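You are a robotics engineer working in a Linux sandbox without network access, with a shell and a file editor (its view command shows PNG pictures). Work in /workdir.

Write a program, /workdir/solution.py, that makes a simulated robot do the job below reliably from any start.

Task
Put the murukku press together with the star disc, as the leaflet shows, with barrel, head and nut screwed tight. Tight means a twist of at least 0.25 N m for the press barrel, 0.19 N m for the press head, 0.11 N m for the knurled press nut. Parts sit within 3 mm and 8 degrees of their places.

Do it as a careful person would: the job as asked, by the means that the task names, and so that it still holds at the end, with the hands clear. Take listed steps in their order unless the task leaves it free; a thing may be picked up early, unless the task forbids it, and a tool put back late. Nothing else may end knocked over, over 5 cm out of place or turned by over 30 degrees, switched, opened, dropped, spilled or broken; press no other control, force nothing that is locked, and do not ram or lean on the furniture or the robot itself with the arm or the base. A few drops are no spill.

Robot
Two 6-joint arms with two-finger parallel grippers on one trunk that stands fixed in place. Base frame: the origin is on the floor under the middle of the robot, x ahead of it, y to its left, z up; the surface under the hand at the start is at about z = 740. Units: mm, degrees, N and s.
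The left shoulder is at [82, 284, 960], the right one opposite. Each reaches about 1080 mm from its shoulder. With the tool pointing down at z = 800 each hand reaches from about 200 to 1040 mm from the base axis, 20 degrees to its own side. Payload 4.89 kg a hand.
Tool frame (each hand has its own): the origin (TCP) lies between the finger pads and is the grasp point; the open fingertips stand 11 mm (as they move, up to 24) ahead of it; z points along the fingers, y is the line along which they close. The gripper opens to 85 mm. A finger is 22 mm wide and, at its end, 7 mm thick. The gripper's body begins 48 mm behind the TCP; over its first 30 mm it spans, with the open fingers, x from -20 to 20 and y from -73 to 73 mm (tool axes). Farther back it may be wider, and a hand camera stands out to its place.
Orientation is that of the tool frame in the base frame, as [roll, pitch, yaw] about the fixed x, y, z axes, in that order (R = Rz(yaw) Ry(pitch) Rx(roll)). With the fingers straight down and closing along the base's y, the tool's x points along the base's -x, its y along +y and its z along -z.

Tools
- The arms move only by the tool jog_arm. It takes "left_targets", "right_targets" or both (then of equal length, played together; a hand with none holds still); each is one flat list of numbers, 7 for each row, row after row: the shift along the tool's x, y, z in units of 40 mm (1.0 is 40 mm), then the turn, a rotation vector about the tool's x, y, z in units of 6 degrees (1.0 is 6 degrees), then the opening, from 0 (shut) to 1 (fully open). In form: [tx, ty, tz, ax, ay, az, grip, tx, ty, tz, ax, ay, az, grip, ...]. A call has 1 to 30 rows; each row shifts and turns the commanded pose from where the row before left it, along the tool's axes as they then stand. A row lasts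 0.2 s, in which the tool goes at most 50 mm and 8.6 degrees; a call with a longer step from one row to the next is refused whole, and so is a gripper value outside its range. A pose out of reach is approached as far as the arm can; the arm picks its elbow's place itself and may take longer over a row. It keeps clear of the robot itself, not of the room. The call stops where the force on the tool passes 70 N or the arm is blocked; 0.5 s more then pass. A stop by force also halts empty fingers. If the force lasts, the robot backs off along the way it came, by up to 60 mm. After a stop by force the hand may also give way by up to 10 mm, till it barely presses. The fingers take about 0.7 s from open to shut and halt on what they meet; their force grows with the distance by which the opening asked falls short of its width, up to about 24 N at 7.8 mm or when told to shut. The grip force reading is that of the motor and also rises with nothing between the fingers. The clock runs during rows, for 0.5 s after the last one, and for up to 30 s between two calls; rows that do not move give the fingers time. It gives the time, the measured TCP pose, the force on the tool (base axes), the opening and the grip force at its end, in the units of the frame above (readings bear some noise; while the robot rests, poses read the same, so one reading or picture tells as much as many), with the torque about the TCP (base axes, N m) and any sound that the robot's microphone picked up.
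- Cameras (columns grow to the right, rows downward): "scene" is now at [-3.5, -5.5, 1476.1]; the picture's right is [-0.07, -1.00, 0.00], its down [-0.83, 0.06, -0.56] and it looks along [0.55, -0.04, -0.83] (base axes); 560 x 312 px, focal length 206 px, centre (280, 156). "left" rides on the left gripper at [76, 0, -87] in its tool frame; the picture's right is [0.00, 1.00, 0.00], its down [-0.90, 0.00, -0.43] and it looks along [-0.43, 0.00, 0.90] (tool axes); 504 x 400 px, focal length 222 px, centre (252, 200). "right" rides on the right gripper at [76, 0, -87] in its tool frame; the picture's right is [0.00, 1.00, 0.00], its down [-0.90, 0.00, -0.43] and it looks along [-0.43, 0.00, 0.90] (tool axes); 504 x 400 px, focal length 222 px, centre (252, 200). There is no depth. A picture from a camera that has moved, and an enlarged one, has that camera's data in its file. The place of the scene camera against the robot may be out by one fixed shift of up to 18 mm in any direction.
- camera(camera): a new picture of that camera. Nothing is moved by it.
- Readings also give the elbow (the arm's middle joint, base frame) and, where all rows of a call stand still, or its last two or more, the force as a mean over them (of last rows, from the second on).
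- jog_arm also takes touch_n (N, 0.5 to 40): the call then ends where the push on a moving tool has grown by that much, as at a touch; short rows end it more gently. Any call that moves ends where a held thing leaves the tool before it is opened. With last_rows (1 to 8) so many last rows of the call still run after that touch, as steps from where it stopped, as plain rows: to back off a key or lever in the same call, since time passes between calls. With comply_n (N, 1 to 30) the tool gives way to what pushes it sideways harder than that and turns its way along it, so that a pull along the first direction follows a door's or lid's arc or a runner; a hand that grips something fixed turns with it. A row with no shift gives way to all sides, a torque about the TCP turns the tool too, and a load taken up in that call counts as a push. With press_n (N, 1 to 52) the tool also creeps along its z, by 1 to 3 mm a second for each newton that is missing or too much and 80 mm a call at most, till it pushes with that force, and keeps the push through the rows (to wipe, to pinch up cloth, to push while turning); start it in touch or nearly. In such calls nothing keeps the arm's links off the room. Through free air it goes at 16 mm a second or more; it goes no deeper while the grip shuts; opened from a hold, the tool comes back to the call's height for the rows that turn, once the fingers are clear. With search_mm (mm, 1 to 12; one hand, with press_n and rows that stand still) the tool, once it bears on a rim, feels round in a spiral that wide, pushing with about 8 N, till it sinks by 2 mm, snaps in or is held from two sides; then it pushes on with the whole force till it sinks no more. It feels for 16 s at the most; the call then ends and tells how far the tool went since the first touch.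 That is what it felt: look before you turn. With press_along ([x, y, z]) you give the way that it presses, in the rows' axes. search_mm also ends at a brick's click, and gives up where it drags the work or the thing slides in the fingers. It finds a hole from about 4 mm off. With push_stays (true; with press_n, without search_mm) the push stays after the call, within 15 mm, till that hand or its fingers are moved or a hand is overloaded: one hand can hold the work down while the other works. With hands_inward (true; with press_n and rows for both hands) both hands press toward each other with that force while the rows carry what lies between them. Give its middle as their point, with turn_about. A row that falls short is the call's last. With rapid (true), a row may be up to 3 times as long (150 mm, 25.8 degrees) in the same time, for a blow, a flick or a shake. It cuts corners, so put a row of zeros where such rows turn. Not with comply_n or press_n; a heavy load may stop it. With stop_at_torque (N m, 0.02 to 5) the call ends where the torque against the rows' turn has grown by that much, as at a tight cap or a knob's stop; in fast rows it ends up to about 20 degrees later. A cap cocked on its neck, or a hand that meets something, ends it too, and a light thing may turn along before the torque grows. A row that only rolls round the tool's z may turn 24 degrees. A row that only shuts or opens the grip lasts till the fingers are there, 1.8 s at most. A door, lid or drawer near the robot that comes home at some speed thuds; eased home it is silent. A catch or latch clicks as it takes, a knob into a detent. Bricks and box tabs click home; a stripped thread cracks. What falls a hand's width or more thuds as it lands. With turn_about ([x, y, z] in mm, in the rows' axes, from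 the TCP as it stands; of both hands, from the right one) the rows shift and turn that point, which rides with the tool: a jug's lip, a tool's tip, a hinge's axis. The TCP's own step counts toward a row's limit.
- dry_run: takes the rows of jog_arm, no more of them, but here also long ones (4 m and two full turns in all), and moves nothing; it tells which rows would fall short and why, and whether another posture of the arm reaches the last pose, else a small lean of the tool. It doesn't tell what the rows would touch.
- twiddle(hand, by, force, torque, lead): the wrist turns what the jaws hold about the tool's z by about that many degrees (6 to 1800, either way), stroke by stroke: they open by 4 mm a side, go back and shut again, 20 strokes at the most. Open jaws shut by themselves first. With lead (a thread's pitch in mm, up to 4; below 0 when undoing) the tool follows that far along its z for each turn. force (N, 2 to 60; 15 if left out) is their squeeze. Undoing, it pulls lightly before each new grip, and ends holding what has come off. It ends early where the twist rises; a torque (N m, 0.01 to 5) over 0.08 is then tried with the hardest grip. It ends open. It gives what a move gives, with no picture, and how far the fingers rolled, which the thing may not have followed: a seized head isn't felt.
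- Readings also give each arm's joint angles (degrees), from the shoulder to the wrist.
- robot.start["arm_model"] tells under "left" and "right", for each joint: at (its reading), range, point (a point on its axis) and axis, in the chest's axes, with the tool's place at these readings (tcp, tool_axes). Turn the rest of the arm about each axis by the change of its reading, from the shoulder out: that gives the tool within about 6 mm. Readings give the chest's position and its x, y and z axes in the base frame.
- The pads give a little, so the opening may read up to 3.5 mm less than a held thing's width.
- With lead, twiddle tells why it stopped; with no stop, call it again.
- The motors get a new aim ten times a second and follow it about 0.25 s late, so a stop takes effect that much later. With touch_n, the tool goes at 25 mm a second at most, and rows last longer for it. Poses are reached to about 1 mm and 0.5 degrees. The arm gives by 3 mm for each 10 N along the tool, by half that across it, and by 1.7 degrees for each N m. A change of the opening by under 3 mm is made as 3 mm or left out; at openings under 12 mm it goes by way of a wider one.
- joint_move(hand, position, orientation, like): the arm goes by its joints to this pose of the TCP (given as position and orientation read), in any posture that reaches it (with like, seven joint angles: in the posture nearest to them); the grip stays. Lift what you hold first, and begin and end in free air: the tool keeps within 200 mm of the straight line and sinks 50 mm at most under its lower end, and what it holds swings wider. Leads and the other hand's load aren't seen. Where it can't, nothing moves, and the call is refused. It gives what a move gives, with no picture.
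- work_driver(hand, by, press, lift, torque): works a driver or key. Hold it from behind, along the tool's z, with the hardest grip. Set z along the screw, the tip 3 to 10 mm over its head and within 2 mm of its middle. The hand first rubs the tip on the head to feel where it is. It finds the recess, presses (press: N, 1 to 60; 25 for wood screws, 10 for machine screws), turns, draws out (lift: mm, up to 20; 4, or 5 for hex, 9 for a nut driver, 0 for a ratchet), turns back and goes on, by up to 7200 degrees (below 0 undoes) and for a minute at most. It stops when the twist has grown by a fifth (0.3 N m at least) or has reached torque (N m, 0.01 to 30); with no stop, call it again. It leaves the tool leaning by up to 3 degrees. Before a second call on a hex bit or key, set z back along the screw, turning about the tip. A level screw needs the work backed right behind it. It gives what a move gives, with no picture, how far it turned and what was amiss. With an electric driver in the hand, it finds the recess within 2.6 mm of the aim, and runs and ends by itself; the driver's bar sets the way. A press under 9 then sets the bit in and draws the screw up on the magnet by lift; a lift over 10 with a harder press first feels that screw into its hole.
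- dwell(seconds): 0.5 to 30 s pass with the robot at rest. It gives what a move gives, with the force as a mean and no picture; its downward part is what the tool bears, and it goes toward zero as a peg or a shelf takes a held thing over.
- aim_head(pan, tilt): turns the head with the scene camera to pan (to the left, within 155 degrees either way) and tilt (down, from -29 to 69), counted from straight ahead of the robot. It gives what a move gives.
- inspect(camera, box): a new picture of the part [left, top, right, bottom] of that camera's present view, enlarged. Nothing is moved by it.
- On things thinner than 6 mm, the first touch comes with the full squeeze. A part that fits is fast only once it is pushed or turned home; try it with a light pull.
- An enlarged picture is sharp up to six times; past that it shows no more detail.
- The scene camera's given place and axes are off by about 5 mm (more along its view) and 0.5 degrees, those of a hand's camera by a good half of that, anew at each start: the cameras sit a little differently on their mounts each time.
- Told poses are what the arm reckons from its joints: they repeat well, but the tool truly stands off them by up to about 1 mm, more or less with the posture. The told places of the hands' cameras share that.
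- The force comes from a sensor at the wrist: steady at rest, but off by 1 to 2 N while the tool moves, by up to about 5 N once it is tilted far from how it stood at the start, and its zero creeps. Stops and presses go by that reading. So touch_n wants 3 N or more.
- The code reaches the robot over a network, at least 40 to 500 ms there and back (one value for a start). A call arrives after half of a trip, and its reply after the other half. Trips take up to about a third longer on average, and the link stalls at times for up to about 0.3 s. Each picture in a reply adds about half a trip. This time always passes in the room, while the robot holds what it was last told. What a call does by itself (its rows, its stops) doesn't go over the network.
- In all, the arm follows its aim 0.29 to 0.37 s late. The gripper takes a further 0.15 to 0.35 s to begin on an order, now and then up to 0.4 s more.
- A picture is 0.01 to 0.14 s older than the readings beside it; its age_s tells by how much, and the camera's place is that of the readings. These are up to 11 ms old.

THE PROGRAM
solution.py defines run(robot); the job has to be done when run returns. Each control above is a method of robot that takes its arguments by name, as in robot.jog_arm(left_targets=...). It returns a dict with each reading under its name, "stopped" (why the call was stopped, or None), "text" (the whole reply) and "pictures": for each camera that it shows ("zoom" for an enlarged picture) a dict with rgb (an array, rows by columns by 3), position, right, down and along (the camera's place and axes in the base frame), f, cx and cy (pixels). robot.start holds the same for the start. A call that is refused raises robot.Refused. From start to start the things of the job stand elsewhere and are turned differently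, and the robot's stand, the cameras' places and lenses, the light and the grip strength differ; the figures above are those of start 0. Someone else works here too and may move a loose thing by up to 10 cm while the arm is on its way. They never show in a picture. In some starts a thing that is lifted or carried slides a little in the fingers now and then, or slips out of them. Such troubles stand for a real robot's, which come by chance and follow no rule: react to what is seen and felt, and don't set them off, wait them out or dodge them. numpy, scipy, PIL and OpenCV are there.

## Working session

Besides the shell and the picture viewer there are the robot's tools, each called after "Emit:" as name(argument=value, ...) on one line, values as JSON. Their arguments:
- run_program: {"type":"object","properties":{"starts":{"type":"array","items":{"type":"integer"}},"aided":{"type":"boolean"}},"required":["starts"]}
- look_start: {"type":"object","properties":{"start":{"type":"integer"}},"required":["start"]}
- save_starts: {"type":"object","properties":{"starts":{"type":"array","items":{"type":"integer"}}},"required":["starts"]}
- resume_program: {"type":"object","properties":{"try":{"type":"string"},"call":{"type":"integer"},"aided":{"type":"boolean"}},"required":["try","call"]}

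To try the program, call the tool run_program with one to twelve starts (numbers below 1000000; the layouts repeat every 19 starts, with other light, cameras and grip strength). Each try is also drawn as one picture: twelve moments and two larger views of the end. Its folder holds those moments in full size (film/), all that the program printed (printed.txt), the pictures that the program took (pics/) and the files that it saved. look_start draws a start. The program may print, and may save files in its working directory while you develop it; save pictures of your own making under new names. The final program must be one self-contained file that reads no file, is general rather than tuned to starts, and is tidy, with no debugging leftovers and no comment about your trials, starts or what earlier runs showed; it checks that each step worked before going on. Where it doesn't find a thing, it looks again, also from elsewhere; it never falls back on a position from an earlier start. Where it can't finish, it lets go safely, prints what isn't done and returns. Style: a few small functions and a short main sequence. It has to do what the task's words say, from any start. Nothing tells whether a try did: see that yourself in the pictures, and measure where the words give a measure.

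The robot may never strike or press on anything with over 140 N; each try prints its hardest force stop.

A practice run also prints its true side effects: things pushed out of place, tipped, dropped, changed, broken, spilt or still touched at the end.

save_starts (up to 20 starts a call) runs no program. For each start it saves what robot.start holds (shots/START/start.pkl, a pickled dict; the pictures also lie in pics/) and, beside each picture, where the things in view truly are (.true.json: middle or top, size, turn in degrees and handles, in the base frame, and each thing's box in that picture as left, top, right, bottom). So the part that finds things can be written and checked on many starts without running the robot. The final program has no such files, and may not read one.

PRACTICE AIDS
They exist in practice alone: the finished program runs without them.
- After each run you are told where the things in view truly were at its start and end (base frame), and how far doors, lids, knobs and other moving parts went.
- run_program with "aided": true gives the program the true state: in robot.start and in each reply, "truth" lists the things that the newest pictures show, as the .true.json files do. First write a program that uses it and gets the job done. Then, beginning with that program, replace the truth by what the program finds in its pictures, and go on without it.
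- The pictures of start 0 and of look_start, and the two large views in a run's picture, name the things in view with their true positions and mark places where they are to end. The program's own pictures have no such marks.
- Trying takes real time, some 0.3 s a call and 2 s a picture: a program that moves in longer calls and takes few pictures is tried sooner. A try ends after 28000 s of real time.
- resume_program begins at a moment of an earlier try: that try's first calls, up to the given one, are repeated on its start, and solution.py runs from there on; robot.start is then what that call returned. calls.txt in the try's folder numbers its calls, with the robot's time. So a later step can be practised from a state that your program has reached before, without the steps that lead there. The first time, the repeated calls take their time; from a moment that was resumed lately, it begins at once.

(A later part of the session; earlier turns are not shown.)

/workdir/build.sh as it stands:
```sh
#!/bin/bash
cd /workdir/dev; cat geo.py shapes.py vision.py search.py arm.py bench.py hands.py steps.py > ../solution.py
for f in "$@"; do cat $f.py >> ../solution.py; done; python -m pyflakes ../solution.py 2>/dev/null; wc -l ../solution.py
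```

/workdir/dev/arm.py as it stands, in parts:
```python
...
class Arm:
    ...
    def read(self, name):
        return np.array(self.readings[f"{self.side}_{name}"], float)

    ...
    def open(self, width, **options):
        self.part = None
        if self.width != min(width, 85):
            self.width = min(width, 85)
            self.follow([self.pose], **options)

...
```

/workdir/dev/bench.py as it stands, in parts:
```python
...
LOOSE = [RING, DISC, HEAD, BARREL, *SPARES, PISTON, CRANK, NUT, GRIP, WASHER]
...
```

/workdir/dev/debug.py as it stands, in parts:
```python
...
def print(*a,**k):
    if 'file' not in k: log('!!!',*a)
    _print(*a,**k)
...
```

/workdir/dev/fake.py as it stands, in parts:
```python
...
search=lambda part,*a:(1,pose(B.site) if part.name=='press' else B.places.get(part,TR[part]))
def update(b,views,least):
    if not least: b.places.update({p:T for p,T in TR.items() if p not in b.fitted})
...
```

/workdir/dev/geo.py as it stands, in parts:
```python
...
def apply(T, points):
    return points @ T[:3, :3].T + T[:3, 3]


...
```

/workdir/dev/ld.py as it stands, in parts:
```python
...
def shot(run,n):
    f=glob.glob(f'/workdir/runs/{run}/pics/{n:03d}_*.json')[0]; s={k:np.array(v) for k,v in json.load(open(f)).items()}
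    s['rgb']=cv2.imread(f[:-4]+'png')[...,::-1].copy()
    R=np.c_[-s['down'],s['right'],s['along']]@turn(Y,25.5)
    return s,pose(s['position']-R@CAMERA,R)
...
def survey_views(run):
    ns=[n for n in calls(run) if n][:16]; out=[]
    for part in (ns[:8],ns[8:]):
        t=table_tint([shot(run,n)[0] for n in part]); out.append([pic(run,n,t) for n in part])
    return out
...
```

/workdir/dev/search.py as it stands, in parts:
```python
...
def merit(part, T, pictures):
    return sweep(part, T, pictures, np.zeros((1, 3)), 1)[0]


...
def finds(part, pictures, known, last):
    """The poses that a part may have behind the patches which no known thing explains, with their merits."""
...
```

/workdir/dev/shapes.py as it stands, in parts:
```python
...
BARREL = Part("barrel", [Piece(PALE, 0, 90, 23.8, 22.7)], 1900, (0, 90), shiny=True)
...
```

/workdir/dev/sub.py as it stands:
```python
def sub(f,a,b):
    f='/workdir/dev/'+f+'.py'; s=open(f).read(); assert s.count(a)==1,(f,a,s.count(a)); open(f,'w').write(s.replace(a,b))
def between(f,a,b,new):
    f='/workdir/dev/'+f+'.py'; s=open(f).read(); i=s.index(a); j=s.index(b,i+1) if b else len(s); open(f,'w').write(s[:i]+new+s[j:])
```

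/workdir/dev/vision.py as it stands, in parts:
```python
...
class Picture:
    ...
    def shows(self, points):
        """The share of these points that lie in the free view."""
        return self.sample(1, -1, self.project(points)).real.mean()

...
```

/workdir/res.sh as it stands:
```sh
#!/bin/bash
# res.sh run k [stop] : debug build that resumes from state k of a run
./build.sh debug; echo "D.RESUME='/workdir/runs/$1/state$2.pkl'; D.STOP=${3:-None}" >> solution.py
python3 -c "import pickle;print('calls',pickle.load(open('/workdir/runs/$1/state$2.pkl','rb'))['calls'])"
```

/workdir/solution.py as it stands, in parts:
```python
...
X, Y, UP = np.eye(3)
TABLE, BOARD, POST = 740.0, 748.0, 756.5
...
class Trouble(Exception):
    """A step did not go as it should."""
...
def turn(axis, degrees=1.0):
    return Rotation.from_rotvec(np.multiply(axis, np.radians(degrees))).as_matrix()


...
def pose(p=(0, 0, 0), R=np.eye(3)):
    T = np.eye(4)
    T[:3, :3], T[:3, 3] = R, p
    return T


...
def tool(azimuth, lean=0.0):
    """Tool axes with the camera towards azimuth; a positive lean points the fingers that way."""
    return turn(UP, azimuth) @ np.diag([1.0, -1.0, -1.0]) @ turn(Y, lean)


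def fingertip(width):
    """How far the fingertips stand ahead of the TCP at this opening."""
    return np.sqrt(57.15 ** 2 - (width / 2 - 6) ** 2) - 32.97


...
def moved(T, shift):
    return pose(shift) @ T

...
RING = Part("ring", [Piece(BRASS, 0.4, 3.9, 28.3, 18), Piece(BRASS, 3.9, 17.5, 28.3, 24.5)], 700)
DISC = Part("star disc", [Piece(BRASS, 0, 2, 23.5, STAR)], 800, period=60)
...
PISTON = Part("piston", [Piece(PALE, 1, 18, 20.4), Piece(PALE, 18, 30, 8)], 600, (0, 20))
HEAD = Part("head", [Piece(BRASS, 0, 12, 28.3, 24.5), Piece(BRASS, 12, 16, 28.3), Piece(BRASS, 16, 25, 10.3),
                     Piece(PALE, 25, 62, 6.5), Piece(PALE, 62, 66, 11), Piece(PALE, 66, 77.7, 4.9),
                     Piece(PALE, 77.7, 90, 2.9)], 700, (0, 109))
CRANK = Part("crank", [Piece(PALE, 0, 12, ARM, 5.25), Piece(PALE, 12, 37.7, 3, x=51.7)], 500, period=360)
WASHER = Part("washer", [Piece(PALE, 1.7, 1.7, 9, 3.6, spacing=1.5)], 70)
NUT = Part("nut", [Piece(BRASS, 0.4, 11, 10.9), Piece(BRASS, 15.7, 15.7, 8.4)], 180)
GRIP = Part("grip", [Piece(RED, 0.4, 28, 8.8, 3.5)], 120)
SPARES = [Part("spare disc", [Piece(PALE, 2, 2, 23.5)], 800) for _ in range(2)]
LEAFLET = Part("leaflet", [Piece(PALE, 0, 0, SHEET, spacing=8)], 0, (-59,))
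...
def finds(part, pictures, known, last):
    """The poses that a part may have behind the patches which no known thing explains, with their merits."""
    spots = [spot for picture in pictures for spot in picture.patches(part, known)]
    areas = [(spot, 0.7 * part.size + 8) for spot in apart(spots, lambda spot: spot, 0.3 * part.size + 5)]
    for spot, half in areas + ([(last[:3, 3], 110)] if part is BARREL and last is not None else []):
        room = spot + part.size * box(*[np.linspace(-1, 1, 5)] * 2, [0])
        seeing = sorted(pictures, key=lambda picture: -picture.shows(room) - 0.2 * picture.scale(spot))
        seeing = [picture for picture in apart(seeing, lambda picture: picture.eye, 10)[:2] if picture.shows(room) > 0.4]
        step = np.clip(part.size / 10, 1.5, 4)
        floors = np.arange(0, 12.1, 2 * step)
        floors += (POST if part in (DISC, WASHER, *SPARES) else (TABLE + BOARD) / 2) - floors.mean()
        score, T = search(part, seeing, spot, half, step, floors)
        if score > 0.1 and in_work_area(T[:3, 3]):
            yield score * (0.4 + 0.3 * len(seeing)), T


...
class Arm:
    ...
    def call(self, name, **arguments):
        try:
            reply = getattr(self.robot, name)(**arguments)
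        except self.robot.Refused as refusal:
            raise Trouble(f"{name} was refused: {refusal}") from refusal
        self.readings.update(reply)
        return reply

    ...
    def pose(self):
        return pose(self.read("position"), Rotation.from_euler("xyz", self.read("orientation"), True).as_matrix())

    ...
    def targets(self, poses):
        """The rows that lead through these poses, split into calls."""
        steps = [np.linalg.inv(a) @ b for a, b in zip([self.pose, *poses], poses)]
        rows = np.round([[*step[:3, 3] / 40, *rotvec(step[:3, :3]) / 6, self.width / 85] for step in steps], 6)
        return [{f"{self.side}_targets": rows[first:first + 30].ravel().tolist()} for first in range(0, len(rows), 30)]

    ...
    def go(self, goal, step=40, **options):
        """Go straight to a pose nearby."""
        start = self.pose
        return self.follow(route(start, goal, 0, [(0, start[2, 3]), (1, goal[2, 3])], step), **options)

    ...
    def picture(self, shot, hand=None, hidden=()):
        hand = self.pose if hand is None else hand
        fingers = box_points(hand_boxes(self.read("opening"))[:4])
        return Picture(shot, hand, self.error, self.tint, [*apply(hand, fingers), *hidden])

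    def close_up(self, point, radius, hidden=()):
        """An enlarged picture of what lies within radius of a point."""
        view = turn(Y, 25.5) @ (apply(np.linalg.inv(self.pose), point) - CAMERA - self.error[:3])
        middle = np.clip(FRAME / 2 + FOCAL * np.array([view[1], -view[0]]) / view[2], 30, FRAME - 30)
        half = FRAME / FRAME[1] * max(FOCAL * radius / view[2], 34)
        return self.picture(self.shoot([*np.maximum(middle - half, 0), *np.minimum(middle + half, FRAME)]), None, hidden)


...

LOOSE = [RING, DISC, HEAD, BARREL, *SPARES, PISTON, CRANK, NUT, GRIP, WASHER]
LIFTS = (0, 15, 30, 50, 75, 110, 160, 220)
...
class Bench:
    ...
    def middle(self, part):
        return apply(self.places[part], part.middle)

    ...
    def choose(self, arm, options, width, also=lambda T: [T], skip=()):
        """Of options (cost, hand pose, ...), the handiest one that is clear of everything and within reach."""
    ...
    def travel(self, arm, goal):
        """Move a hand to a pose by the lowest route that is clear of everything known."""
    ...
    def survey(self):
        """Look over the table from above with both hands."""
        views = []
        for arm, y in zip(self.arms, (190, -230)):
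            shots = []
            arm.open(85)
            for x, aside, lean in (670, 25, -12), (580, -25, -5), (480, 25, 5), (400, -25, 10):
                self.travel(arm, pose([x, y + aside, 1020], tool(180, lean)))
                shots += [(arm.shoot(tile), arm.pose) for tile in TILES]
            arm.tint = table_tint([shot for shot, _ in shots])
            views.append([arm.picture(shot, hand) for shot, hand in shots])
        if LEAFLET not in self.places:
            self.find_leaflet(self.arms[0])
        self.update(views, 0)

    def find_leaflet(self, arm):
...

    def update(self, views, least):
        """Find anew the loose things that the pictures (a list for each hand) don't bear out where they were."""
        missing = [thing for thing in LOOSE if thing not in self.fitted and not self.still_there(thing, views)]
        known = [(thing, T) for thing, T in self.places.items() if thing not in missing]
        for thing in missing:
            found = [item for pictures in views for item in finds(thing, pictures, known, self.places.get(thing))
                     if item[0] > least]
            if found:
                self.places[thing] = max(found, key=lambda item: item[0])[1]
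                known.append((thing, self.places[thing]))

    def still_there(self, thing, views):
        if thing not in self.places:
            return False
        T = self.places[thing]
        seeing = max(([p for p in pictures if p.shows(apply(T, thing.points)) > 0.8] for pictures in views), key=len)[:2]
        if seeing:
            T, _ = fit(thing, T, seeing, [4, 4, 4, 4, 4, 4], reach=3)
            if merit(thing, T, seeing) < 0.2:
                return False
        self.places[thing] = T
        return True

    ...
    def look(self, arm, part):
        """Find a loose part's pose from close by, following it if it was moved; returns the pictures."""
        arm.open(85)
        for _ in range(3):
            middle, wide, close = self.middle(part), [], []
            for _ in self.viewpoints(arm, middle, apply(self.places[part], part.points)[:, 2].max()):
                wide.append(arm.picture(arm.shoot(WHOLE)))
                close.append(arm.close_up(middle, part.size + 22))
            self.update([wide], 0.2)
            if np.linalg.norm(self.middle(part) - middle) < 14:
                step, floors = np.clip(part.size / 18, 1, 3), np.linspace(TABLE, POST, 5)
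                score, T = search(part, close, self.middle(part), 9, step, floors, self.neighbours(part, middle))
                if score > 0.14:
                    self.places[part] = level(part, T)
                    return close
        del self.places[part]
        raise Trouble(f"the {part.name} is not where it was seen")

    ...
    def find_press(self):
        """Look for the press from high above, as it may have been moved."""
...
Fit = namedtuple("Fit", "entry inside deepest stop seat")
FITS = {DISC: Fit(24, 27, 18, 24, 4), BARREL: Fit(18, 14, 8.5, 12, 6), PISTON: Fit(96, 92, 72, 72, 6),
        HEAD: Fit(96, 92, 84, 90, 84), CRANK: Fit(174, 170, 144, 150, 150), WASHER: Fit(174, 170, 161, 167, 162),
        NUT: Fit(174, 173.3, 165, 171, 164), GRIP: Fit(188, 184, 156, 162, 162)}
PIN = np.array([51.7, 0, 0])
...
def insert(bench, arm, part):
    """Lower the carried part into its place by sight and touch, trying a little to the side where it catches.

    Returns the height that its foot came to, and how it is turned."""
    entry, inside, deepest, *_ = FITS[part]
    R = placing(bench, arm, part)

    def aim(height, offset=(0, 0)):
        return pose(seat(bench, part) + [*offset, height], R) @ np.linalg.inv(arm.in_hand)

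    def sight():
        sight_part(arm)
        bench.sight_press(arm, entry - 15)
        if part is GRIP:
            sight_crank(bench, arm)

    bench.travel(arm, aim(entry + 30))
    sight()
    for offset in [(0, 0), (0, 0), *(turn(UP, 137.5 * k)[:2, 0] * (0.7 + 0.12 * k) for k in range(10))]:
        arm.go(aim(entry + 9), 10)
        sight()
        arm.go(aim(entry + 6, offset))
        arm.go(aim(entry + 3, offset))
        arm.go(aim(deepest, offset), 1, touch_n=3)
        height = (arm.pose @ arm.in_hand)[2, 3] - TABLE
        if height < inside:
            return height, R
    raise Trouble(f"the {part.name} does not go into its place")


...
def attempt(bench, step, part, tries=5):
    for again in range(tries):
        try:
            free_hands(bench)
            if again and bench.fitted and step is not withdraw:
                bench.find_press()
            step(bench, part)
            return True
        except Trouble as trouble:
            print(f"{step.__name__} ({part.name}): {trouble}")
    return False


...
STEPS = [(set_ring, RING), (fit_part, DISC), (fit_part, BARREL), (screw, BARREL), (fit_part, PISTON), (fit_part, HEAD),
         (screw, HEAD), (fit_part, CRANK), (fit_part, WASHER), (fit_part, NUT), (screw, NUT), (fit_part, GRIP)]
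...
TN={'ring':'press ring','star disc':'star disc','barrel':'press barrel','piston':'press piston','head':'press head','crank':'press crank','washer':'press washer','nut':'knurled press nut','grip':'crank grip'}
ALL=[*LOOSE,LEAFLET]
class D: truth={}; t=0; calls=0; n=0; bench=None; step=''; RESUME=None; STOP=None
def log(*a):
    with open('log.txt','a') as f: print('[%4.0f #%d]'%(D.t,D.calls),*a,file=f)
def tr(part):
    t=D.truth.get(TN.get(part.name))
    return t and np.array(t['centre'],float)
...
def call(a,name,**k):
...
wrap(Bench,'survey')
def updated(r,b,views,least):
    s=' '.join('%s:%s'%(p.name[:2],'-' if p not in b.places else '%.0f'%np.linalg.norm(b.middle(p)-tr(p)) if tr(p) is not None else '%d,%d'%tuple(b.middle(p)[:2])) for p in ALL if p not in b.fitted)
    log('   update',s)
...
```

```bash
cd /workdir && cat dev/off.py | cut -c1-240; cat dev/ld.py | cut -c1-240; ls runs/043_start36/pics | head -50 | tr '\n' ' '; cat runs/043_start36/pics/$(ls runs/043_start36/pics | grep zoom | grep json | head -1); head -12 runs/043_start36/log.txt | cut -c1-200; grep -h -m1 update runs/04[23]_*/log.txt | cut -c1-140
```

```text
import pickle,sys,time,glob
for f in ('geo','shapes','vision','search','arm'): exec(open(f'/workdir/dev/{f}.py').read())
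sys.path.insert(0,'/workdir/dev'); from viz import tile,rect
np.set_printoptions(precision=2,suppress=True,linewidth=200)
NAMES={'press ring':RING,'star disc':DISC,'press barrel':BARREL,'press piston':PISTON,'press head':HEAD,'press crank':CRANK,'press washer':WASHER,'knurled press nut':NUT,'crank grip':GRIP}
def load(run):
    S=pickle.load(open(f'/workdir/runs/{run}/shots.pkl','rb'))
    for h in ('left','right'):
        O=[s for s in S if s['tag']=='over' and s['hand']==h]
        t=table_tint(O) if O else np.float32([1.07,1,.9])
        for s in S:
            if s['hand']==h: s.setdefault('tint',t)
    return S
def P(s,err=np.zeros(6)):
    H=pose(*s['pose']); return Picture(s,H,err,s.get('tint',np.float32([1.07,1,.9])),list(apply(H,box_points(hand_boxes(s.get('opening',85))[:4]))))
def draw(pic,items,gain=None,z=1):
    im=pic.shot['rgb'][...,::-1].astype(np.float32)/255
    im=(np.clip(im/np.percentile(im,99),0,1)**.7*255).astype(np.uint8); im=cv2.resize(im,None,fx=z,fy=z,interpolation=cv2.INTER_CUBIC)
    fr=cv2.resize(pic.layers(1)[-1].real,None,fx=z,fy=z)<.5; im[fr,0]=np.minimum(255,im[fr,0].astype(int)+60)
    for part,T,*o in items:
        _,uv,n,c=pic.outline(part,T,*o)
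        for p in uv: cv2.circle(im,(int(((p.real+.5)*z-.5)*8),int(((p.imag+.5)*z-.5)*8)),8,(0,255,0),-1,cv2.LINE_AA,3)
    return im
def calib(S,hand):
    C=[s for s in S if s['tag']=='calib' and s['hand']==hand]
    c=np.array(C[-1]['truth']['press ring']['centre']); C=[s for s in C if np.allclose(s['truth']['press ring']['centre'],c,atol=1.1)]
    pics=[P(s) for s in C]
    e,T=calibrate(RING,pose(c-[0,0,9]),pics); return e,T,c,pics
def rh_map(part,items,layer,rr,hh,x0=0):
    """mean edge response of circles (r,h); items = [(pic,T)]"""
    a=np.linspace(0,2*np.pi,120,endpoint=False); M=np.zeros((len(hh),len(rr)))
    for pic,T in items:
        for i,h in enumerate(hh):
            Q=np.stack([x0+rr[:,None]*np.cos(a),rr[:,None]*np.sin(a),np.full((len(rr),len(a)),h)],-1)
            uv=pic.project(apply(T,Q)); n=1j*(np.roll(uv,-1,1)-np.roll(uv,1,1)); n/=abs(n)+1e-9
            M[i]+=(np.maximum((pic.sample(1,layer,uv)/n**2).real,0)**2).mean(1)
    return M/len(items)
def show_rh(M,rr,hh,part,z=6):
    im=cv2.applyColorMap((M/M.max()*255).astype(np.uint8),cv2.COLORMAP_INFERNO); st=rr[1]-rr[0]
    im=cv2.resize(im,None,fx=z,fy=z,interpolation=cv2.INTER_CUBIC)[::-1].copy(); H=im.shape[0]
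    f=lambda r,h:(int(((r-rr[0])/st+.5)*z),int(H-((h-hh[0])/st+.5)*z))
    for p in part.pieces:
        if p.x==0: cv2.rectangle(im,f(p.hole.size if p.hole else 0,p.low),f(p.outer.size,p.high),(0,255,0),1)
    return im
def offsets(part,items):
    """mean outward offset (mm) per rim"""
    out={}
    for pic,T in items:
        pts,n,o,s,sc=edge_offsets(pic,part,T,.6)
        for p,oo,ss,nn in zip(pts,o,s,n):
            for k,pc in enumerate(part.pieces):
                xy=np.array([p[0]-pc.x+1j*p[1]])
                for nm,ol in (('out',pc.outer),('in',pc.hole)):
                    if ol and abs(ol.beyond(xy)[0])<.15 and pc.low-.01<=p[2]<=pc.high+.01:
                        key=(k,nm,'lo' if abs(p[2]-pc.low)<.01 else 'hi' if abs(p[2]-pc.high)<.01 else 'side')
                        rad=np.array([xy[0].real,xy[0].imag,0])/abs(xy[0]); u0=pic.project(apply(T,p))
                        j=[((pic.project(apply(T,p+.1*d))-u0)/nn).real/.1 for d in (rad,UP)]
                        out.setdefault(key,[]).append((*j,oo,ss))
    for key,v in sorted(out.items()):
        v=np.array(v); w=v[:,3]**2; J=v[:,:2]
        sol=np.linalg.solve((J.T*w)@J+np.eye(2)*w.sum()*.05,(J.T*w)@v[:,2])
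        print('  ',part.name,key,len(v),'support %.2f'%v[:,3].mean(),'dr,dz',sol)

RUNS=sorted(r.split('/')[-1] for r in glob.glob('/workdir/runs/02[78]_*'))
CAL=pickle.load(open('/workdir/dev/cal.pkl','rb'))
def closeviews(r,name,S=None):
    S=S or load(r); C=[s for s in S if s['tag']==name]
    if len(C)<2 or not np.allclose(C[0]['truth'][name]['centre'],C[1]['truth'][name]['centre'],atol=1.1): return None,None
    return [P(s,CAL[r,s['hand']]) for s in C],C[-1]['truth'][name]
LAY=pickle.load(open('/workdir/dev/layouts.pkl','rb'))
def true_leaflet(t):
    c=np.array(t['centre'])+turn(UP,t['yaw']+90)@[-96.5+80,0,0]
    return pose(c,turn(UP,t['yaw']+90)@turn(Y,-59))
def fake(p,R,w):
    A=R@np.array([[0,1,0],[-.9025,0,-.4306],[-.4306,0,.9025]]).T
    s=dict(position=p+R@[76,0,-87],right=A[:,0],down=A[:,1],along=A[:,2],f=222,cx=252,cy=200,rgb=np.zeros((400,504,3),np.uint8),pose=(p,R),opening=w)
    return P(s)
import pickle,sys,glob,numpy as np,cv2
src=''.join(open(f'/workdir/dev/{f}.py').read() for f in 'geo shapes vision search arm bench hands steps'.split())
exec(src)
np.set_printoptions(precision=1, suppress=True, linewidth=200)
PARTS={p.name:p for p in [*LOOSE,LEAFLET]}
def load(f):
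    d=pickle.load(open(f,'rb')); ps=[]
    for shot,hand,covers,eye,axes,tint in d['pics']:
        p=Picture(dict(shot,rgb=cv2.imdecode(shot['rgb'],1)),hand,np.zeros(6),np.float32(tint),covers); p.eye,p.axes=eye,axes; ps.append(p)
    d['pics']=ps; d['others']=[(PARTS[n],T) for n,T in d['others']]
    return d
import json,os
LAY=pickle.load(open('/workdir/dev/layouts.pkl','rb'))
def shot(run,n):
    f=glob.glob(f'/workdir/runs/{run}/pics/{n:03d}_*.json')[0]; s={k:np.array(v) for k,v in json.load(open(f)).items()}
    s['rgb']=cv2.imread(f[:-4]+'png')[...,::-1].copy()
    R=np.c_[-s['down'],s['right'],s['along']]@turn(Y,25.5)
    return s,pose(s['position']-R@CAMERA,R)
def pic(run,n,tint=None,error=np.zeros(6)):
    s,hand=shot(run,n); return Picture(s,hand,error,table_tint([s]) if tint is None else tint,list(apply(hand,box_points(hand_boxes(85)[:4]))))
def calls(run): return [int(os.path.basename(f)[:3]) for f in sorted(glob.glob(f'/workdir/runs/{run}/pics/*.json'))]
def survey_views(run):
    ns=[n for n in calls(run) if n][:16]; out=[]
    for part in (ns[:8],ns[8:]):
        t=table_tint([shot(run,n)[0] for n in part]); out.append([pic(run,n,t) for n in part])
    return out
def wide_of(run,p):
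    for n in calls(run):
        j=json.load(open(glob.glob(f'/workdir/runs/{run}/pics/{n:03d}_*.json')[0]))
        if n and j['f']<240 and np.abs(np.array(j['position'])-p.shot['position']).max()<.15:
            q=pic(run,n,np.float32((p.shot['rgb']/(p.rgb+1e-6)).reshape(-1,3).max(0))); q.eye,q.axes=p.eye,p.axes; return q
000_left.json 000_left.png 000_right.json 000_right.png 000_scene.json 000_scene.png 002_zoom.json 002_zoom.png 003_zoom.json 003_zoom.png 005_zoom.json 005_zoom.png 006_zoom.json 006_zoom.png 009_zoom.json 009_zoom.png 010_zoom.json 010_zoom.png 012_zoom.json 012_zoom.png 013_zoom.json 013_zoom.png 015_zoom.json 015_zoom.png 016_zoom.json 016_zoom.png 019_zoom.json 019_zoom.png 020_zoom.json 020_zoom.png 022_zoom.json 022_zoom.png 023_zoom.json 023_zoom.png 025_zoom.json 025_zoom.png 026_zoom.json 026_zoom.png 029_zoom.json 029_zoom.png 037_zoom.json 037_zoom.png 038_zoom.json 038_zoom.png 040_zoom.json 040_zoom.png 041_zoom.json 041_zoom.png 049_zoom.json 049_zoom.png {"position": [577.9, 216.1, 1090.1], "right": [-0.0019, 1.0, 0.0012], "down": [0.7962, 0.0008, 0.605], "along": [0.605, 0.0021, -0.7962], "f": 370.2, "cx": 420.0, "cy": 333.3, "age_s": 0.03}[   0 #0] STEP 0 set_ring ring cpu 0
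[   0 #0]   survey
[  20 #26]    search1 find_leaflet leaflet 0.50 [827.9 190.6 873.9] 
[  20 #26]    update ri:8 st:8 he:2 ba:176 sp:442,323 sp:678,165 pi:107 cr:7 nu:6 gr:8 wa:6 le:827,190
[  54 #28]   pick right ring
[  59 #36]    update ri:5 st:8 he:2 ba:176 sp:442,323 sp:678,165 pi:107 cr:7 nu:6 gr:8 wa:6 le:827,190
[  59 #36]    search2 look ring 0.63 [ 575.3 -106.7  752.7] est-true [-4.7 -0.7  3.7] tilt 0.4/0
[  59 #40]    choose [ 575.3 -106.7  769.3] az 180 lean 0
[  64 #43]    fit3 pick ring sup 0.60 shift [ 0.1  0.1 -0.1] turn 0.6 est-true [-4.7 -0.6  3.5] tilt 0.2/0
[  64 #43]    fit4 pick ring sup 0.60 shift [ 0.3  0.1 -0.4] turn 0.1 est-true [-4.4 -0.5  3.1] tilt 0.3/0
[  72 #46]      grip r [ 575.  -106.7  768.2] op 56.8 f 36.4 F [-0.1 -0.5  0.2]
[  73 #51]    choose [572.2 -15.7 764.2] az -180 lean 1
[  17 #26]    update ri:0 st:4 he:2 ba:3 sp:296,150 sp:303,329 pi:1 cr:3 nu:3 gr:3 wa:2 le:727,143
[  16 #26]    update ri:4 st:7 he:7 ba:8 sp:589,207 sp:593,385 pi:9 cr:6 nu:4 gr:6 wa:5 le:964,189
[  21 #26]    update ri:6 st:5 he:5 ba:10 sp:379,196 sp:365,373 pi:3 cr:3 nu:3 gr:6 wa:5 le:744,228
[  17 #26]    update ri:3 st:8 he:1 ba:4 sp:361,140 sp:353,318 pi:7 cr:3 nu:2 gr:3 wa:6 le:718,167
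[  22 #26]    update ri:8 st:10 he:7 ba:6 sp:366,195 sp:357,373 pi:8 cr:0 nu:1 gr:2 wa:9 le:747,197
[  26 #26]    update ri:6 st:2 he:1 ba:3 sp:319,53 sp:333,232 pi:2 cr:6 nu:3 gr:4 wa:2 le:745,43
[  18 #26]    update ri:8 st:6 he:6 ba:5 sp:398,191 sp:398,370 pi:4 cr:4 nu:3 gr:4 wa:5 le:774,191
[  17 #26]    update ri:5 st:8 he:4 ba:4 sp:432,196 sp:428,375 pi:5 cr:6 nu:7 gr:3 wa:5 le:805,221
[  20 #26]    update ri:2 st:10 he:8 ba:5 sp:390,154 sp:378,332 pi:6 cr:5 nu:4 gr:4 wa:7 le:760,216
[  18 #26]    update ri:2 st:7 he:5 ba:3 sp:446,96 sp:446,275 pi:6 cr:2 nu:2 gr:1 wa:6 le:824,120
[  20 #26]    update ri:8 st:9 he:3 ba:2 sp:592,195 sp:593,373 pi:6 cr:6 nu:6 gr:7 wa:5 le:976,191
[  16 #26]    update ri:3 st:7 he:5 ba:4 sp:537,150 sp:532,330 pi:6 cr:6 nu:5 gr:6 wa:6 le:923,199
[  23 #26]    update ri:3 st:8 he:4 ba:3 sp:343,197 sp:343,375 pi:4 cr:5 nu:4 gr:4 wa:7 le:721,216
[  20 #26]    update ri:8 st:8 he:2 ba:176 sp:442,323 sp:678,165 pi:107 cr:7 nu:6 gr:8 wa:6 le:827,190
```

```bash
cd /workdir && cat > /tmp/s.py <<'E'
exec(open('dev/ld.py').read())
run='043_start36'
V=survey_views(run)
ims=[p.shot['rgb'][...,::-1] for p in V[0]]
ms=[(np.dstack([p.colours[2],p.colours[0],p.colours[1]])*255).astype(np.uint8) for p in V[0]]
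cv2.imwrite('/tmp/a.png',np.vstack([np.hstack([cv2.resize(i,(420,333)) for i in X_[k:k+4]]) for k in (0,4) for X_ in (ims,ms)]))
known=[]
for thing in LOOSE:
    f=sorted([it for ps in V for it in finds(thing,ps,known,None)],key=lambda i:-i[0])
    print(thing.name,[(round(float(s),2),apply(T,thing.middle).round().tolist()) for s,T in f[:5]])
    if f: known.append((thing,f[0][1]))
E
time python /tmp/s.py
```

```text
ring [(0.6, [574.0, -107.0, 754.0]), (0.58, [578.0, -106.0, 753.0]), (0.15, [444.0, 236.0, 749.0]), (0.11, [559.0, 339.0, 761.0])]
star disc [(0.4, [442.0, 234.0, 766.0]), (0.14, [557.0, 334.0, 764.0]), (0.13, [772.0, 92.0, 763.0])]
head [(0.43, [586.0, 350.0, 766.0])]
barrel [(0.56, [442.0, 176.0, 772.0]), (0.48, [598.0, 249.0, 774.0]), (0.48, [598.0, 249.0, 774.0]), (0.23, [763.0, 167.0, 763.0]), (0.23, [252.0, 160.0, 772.0])]
spare disc [(0.79, [442.0, 323.0, 766.0]), (0.51, [678.0, 166.0, 756.0]), (0.33, [595.0, 229.0, 752.0]), (0.21, [348.0, -437.0, 753.0]), (0.16, [598.0, 225.0, 763.0])]
spare disc [(0.51, [678.0, 166.0, 756.0]), (0.33, [595.0, 229.0, 752.0]), (0.21, [348.0, -437.0, 753.0]), (0.16, [598.0, 225.0, 763.0]), (0.16, [598.0, 225.0, 763.0])]
piston [(0.25, [593.0, 232.0, 760.0]), (0.15, [597.0, 225.0, 772.0]), (0.15, [608.0, 281.0, 776.0]), (0.14, [346.0, -435.0, 759.0]), (0.13, [597.0, 223.0, 773.0])]
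crank [(0.49, [361.0, -433.0, 764.0]), (0.17, [595.0, 270.0, 772.0]), (0.13, [750.0, 142.0, 766.0]), (0.12, [754.0, 148.0, 768.0]), (0.11, [754.0, 267.0, 763.0])]
nut [(0.35, [561.0, -299.0, 759.0]), (0.11, [786.0, 75.0, 758.0])]
grip [(0.56, [448.0, -428.0, 759.0]), (0.1, [821.0, -110.0, 752.0])]
washer [(0.5, [532.0, 185.0, 762.0]), (0.21, [529.0, 183.0, 762.0])]
real	0m53.831s
user	0m52.623s
sys	0m0.567s
```

View /tmp/a.png

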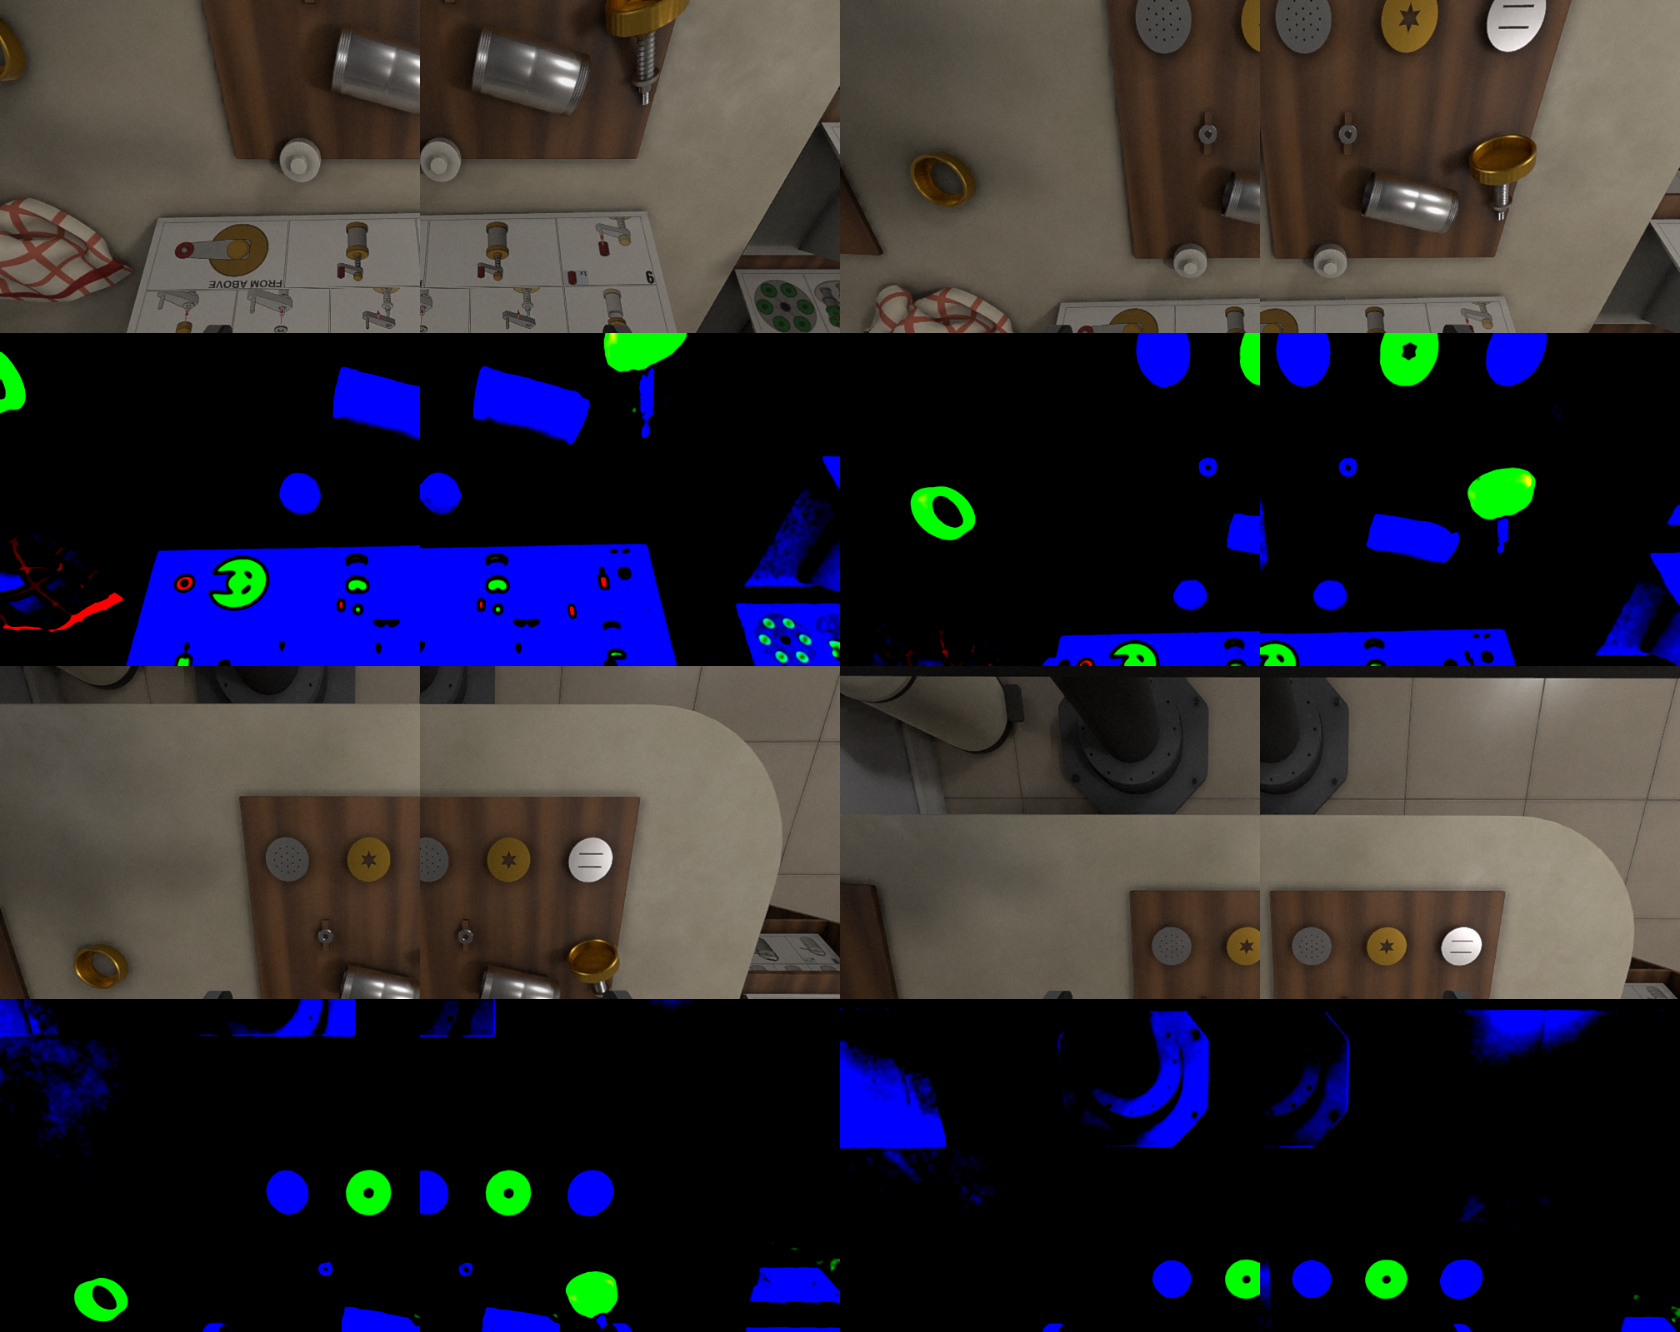

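```bash
cd /workdir && cat > /tmp/s.py <<'E'
exec(open('dev/ld.py').read())
V=survey_views('043_start36')
s0=search
def search(part,pics,*a):
    s,T=s0(part,pics,*a)
    if s>.3:
        print(round(s,2),apply(T,part.middle),T[:3,2].round(2).tolist(),[V[0].index(p) for p in pics],[round(merit(part,T,[p]),2) for p in pics],[round(p.shows(apply(T,part.points)),2) for p in pics])
    return s,T
list(finds(BARREL,V[0],[],None))
E
time python /tmp/s.py
```

```text
0.48 [598.2 249.2 774.3] [-0.23, -0.97, -0.0] [3, 1] [np.float64(0.48), np.float64(0.47)] [np.float32(1.0), np.float32(1.0)]
0.48 [598.2 249.2 774.3] [-0.23, -0.97, -0.0] [1, 3] [np.float64(0.47), np.float64(0.48)] [np.float32(1.0), np.float32(1.0)]
0.33 [252.1 160.  771.8] [-0.99, 0.01, 0.12] [6] [np.float64(0.33)] [np.float32(1.0)]
real	0m11.208s
user	0m11.007s
sys	0m0.320s
```

```bash
cd /workdir && sed -i 's/list(finds(BARREL,V\[0\],\[\],None))/list(finds(BARREL,V[1],[],None))/; s/V\[0\].index/V[1].index/' /tmp/s.py && cat >> /tmp/s.py <<'E'
ims=[p.shot['rgb'][...,::-1] for p in V[1]]
ms=[(np.dstack([p.colours[2],p.colours[0],p.colours[1]])*255).astype(np.uint8) for p in V[1]]
cv2.imwrite('/tmp/a.png',np.vstack([np.hstack([cv2.resize(i,(315,250)) for i in X_[k:k+4]]) for k in (4,) for X_ in (ims,ms)]))
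E
python /tmp/s.py
```

```text
0.56 [441.7 175.5 772.5] [0.08, 1.0, -0.04] [5, 7] [np.float64(0.44), np.float64(0.16)] [np.float32(0.5), np.float32(0.36)]
```

View /tmp/a.png

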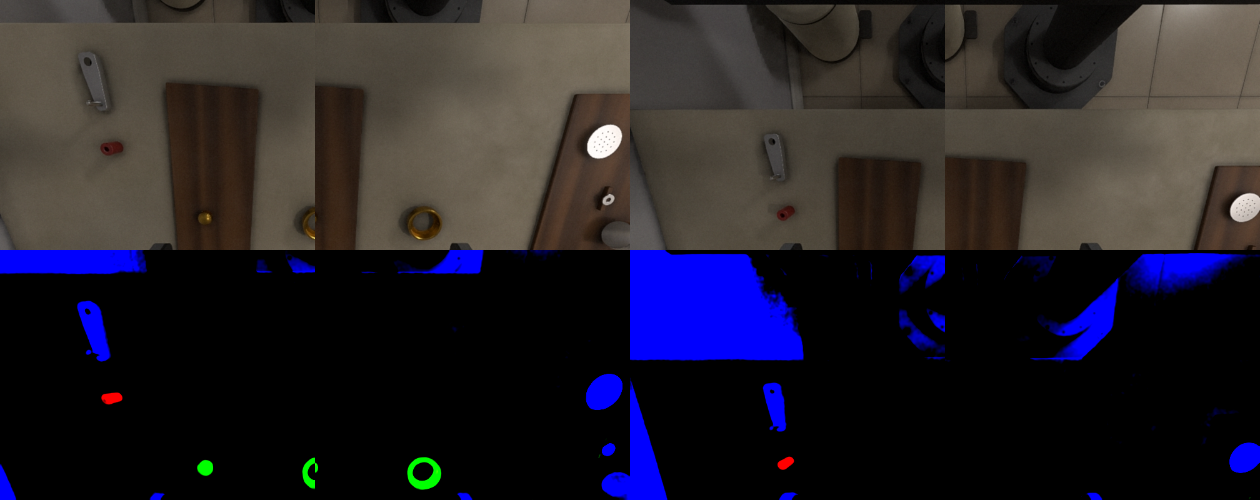

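```bash
cd /workdir
cat > /tmp/e.py <<'E'
exec(open('dev/sub.py').read())
sub('search','''            yield score * (0.4 + 0.3 * len(seeing)), T
''','''            yield score * (0.4 + 0.3 * sum(picture.shows(apply(T, part.points)) ** 2 for picture in seeing)), T
''')
sub('bench','LOOSE = [RING, DISC, HEAD, BARREL, *SPARES, PISTON, CRANK, NUT, GRIP, WASHER]','LOOSE = [RING, DISC, HEAD, *SPARES, BARREL, PISTON, CRANK, NUT, GRIP, WASHER]')
sub('bench','''        self.update(views, 0)
''','''        self.update(self.loose(), views, 0)
''')
sub('bench','''    def update(self, views, least):
        """Find anew the loose things that the pictures (a list for each hand) don't bear out where they were."""
        missing = [thing for thing in LOOSE if thing not in self.fitted and not self.still_there(thing, views)]
''','''    def loose(self):
        return [thing for thing in LOOSE if thing not in self.fitted]

    def update(self, missing, views, least):
        """Find these things anew in the pictures (a list for each hand)."""
''')
sub('bench','''    def still_there(self, thing, views):
        if thing not in self.places:
            return False
        T = self.places[thing]
        seeing = max(([p for p in pictures if p.shows(apply(T, thing.points)) > 0.8] for pictures in views), key=len)[:2]
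''','''    def still_there(self, thing, pictures):
        if thing not in self.places:
            return False
        T = self.places[thing]
        seeing = [picture for picture in pictures if picture.shows(apply(T, thing.points)) > 0.8]
''')
sub('bench','self.update([wide], 0.2)','self.update([thing for thing in self.loose() if not self.still_there(thing, wide)], [wide], 0.2)')
sub('steps','''                bench.find_press()
''','''                bench.find_press()
            if again == 2 and step is not withdraw:
                bench.survey()
''')
between('hands','''    bench.travel(arm, aim(entry + 30))''','''    raise Trouble(f"the {part.name} does not go''','''    def lower(offset):
        arm.go(aim(entry + 6, offset))
        arm.go(aim(entry + 3, offset))
        arm.go(aim(deepest, offset), 1, touch_n=3)
        return (arm.pose @ arm.in_hand)[2, 3] - TABLE

    bench.travel(arm, aim(entry + 30))
    sight()
    if part in (WASHER, NUT):  # a touch on the stud's top tells how deep they sit in the fingers
        error = lower(4.5 * arm.pose[:2, 1]) - entry
        arm.in_hand = moved(arm.in_hand, -np.clip(error, -4, 4) * arm.pose[2, :3])
    for offset in [(0, 0), (0, 0), *(turn(UP, 137.5 * k)[:2, 0] * (0.7 + 0.12 * k) for k in range(10))]:
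        arm.go(aim(entry + 9), 10)
        sight()
        height = lower(offset)
        if height < inside:
            return height, R
''')
sub('hands','WASHER: Fit(174, 170, 161, 167, 162)','WASHER: Fit(174, 171.5, 161, 167, 162)')
sub('hands','NUT: Fit(174, 173.3,','NUT: Fit(174, 172.4,')
sub('debug','def updated(r,b,views,least):','def updated(r,b,*a):')
sub('debug',"ALL=[*LOOSE,LEAFLET]","ALL=[RING,DISC,HEAD,BARREL,*SPARES,PISTON,CRANK,NUT,GRIP,WASHER,LEAFLET]")
sub('fake','def update(b,views,least):','Bench.still_there=lambda *a:True\ndef update(b,m,views,least):')
E
python /tmp/e.py
cat > dev/x2.py <<'E'
def fit_part(bench, part):
    arm = bench.arms[0]
    def raw(poses, **o):
        for t in arm.targets(poses): r = arm.call('jog_arm', **t, **o)
    for lean, d, w in (60,2.5,45.8), (60,2.5,0), (45,2,45.8), (66,4,45.8), (60,0.5,45.8):
        pictures = bench.look(arm, part)
        c = bench.middle(part); c[2]=748
        opts=[(0, pose(c, tool(az, lean)) @ pose([11,0,d-fingertip(47)])) for az in range(0,360,15)]
        hand, = bench.choose(arm, opts, 54, lambda T:[moved(T,6*UP),moved(T,30*UP)], [part])
        arm.open(54)
        bench.travel(arm, moved(hand, 24*UP))
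        arm.go(moved(hand, 8*UP), 3, touch_n=4)
        s = arm.go(moved(hand, -5*UP), 1, touch_n=3)
        log('touch', hand[:3,3], arm.read('position'), arm.read('contact_force'), arm.read('opening'))
        arm.width = w
        raw([arm.pose]*3)
        log('closed', w, arm.read('position'), arm.read('contact_force'), arm.read('opening'), arm.read('grip_force'))
        raw([moved(arm.pose, k*3*UP) for k in range(1,8)])
        p=arm.close_up(c+20*UP, 50)
        log(lean, d, w, 'lifted', tr(DISC), arm.read('opening'), arm.read('position'), arm.read('grip_force'))
        raw([moved(arm.pose, -k*2*UP) for k in range(1,10)], touch_n=3)
        arm.width = 60
        raw([arm.pose])
        raw([moved(arm.pose, k*10*UP) for k in range(1,5)])
STEPS[1]=(fit_part,DISC)
E
./res.sh 034_start22 1 1; cat dev/x2.py >> solution.py; head -3 runs/041_start22/calls.txt; sed -n 156,160p runs/034_start22/calls.txt; grep -n "#15[5-9]" runs/034_start22/log.txt | cut -c1-150
```

```text
1353 ../solution.py
calls 83
1 1.7 s jog_arm
2 1.8 s inspect
3 2.0 s inspect
156 187.7 s jog_arm
157 189.0 s jog_arm
158 189.1 s inspect
159 191.9 s jog_arm
160 193.8 s jog_arm
45:[ 185 #155]    choose [394.8  91.4 768.3] az 176 lean -2
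46:[ 189 #158]    fit14 pick star disc sup 0.65 shift [ 0.   0.  -0.4] turn 0.3 est-true [-0.7  0.7  0.5] tilt 1.5/0
47:[ 189 #158]    fit15 pick star disc sup 0.61 shift [-0.1  0.1 -0.2] turn 0.2 est-true [-0.8  0.8  0.3] tilt 1.4/0
```

Emit:
resume_program(try="034_start22", call=158, aided=true)

```text
start 22: the program ran to its end; ended at 323 s after 114 calls; force stops 0; side effects: none; picture: runs/044_start22/film.png
truly, at the start (base frame, mm): press ring middle [479.0, -92.0, 749.0], turned 150.0 degrees; star disc middle [345.0, 185.0, 758.0], turned 90.0 degrees; press piston middle [428.0, 32.0, 760.0], turned 134.0 degrees; press crank middle [373.0, -491.0, 759.0], turned 27.0 degrees; press washer middle [435.0, 135.0, 757.0], turned 90.0 degrees; crank grip middle [436.0, -480.0, 754.0], turned 106.0 degrees; press barrel middle [522.0, 244.0, 772.0], turned 136.0 degrees; press head middle [243.0, 66.0, 761.0], turned 99.0 degrees; towel middle [698.0, -264.0, 763.0], its own corners [[757.0, -281.0, 741.0], [728.0, -358.0, 741.0], [728.0, -348.0, 750.0], [732.0, -147.0, 741.0]], 23% lying open; murukku press leaflet middle [731.0, 146.0, 873.0], turned -98.0 degrees; press disc board middle [430.0, 185.0, 748.0], turned -90.0 degrees; sieve disc middle [345.0, 95.0, 758.0], turned 90.0 degrees; ribbon disc middle [345.0, 275.0, 758.0], turned 90.0 degrees; press crank board middle [409.0, -368.0, 744.0], turned -95.0 degrees
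truly, at the end (base frame, mm): press ring middle [475.0, -64.0, 749.0], turned 135.0 degrees; star disc middle [395.0, 91.0, 749.0], turned 84.0 degrees; press piston middle [428.0, 29.0, 759.0], turned 130.0 degrees; press crank middle [373.0, -491.0, 759.0], turned 27.0 degrees; press washer middle [435.0, 135.0, 757.0], turned 90.0 degrees; crank grip middle [436.0, -480.0, 754.0], turned 106.0 degrees; press barrel middle [522.0, 244.0, 772.0], turned 136.0 degrees; press head middle [243.0, 67.0, 761.0], turned 99.0 degrees; knurled press nut middle [468.0, -353.0, 757.0], turned -82.0 degrees; press crank board middle [409.0, -368.0, 744.0], turned -95.0 degrees; press disc board middle [430.0, 185.0, 748.0], turned -90.0 degrees; ribbon disc middle [345.0, 275.0, 758.0], turned 90.0 degrees; sieve disc middle [345.0, 95.0, 758.0], turned 90.0 degrees; towel middle [698.0, -264.0, 763.0], its own corners [[757.0, -281.0, 741.0], [728.0, -358.0, 741.0], [728.0, -348.0, 750.0], [732.0, -147.0, 741.0]], 23% lying open; murukku press leaflet middle [731.0, 146.0, 873.0], turned -98.0 degrees
Not done: fit_part (barrel), screw (barrel), fit_part (piston), fit_part (head), screw (head), fit_part (crank), fit_part (washer), fit_part (nut), screw (nut), fit_part (grip)
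```

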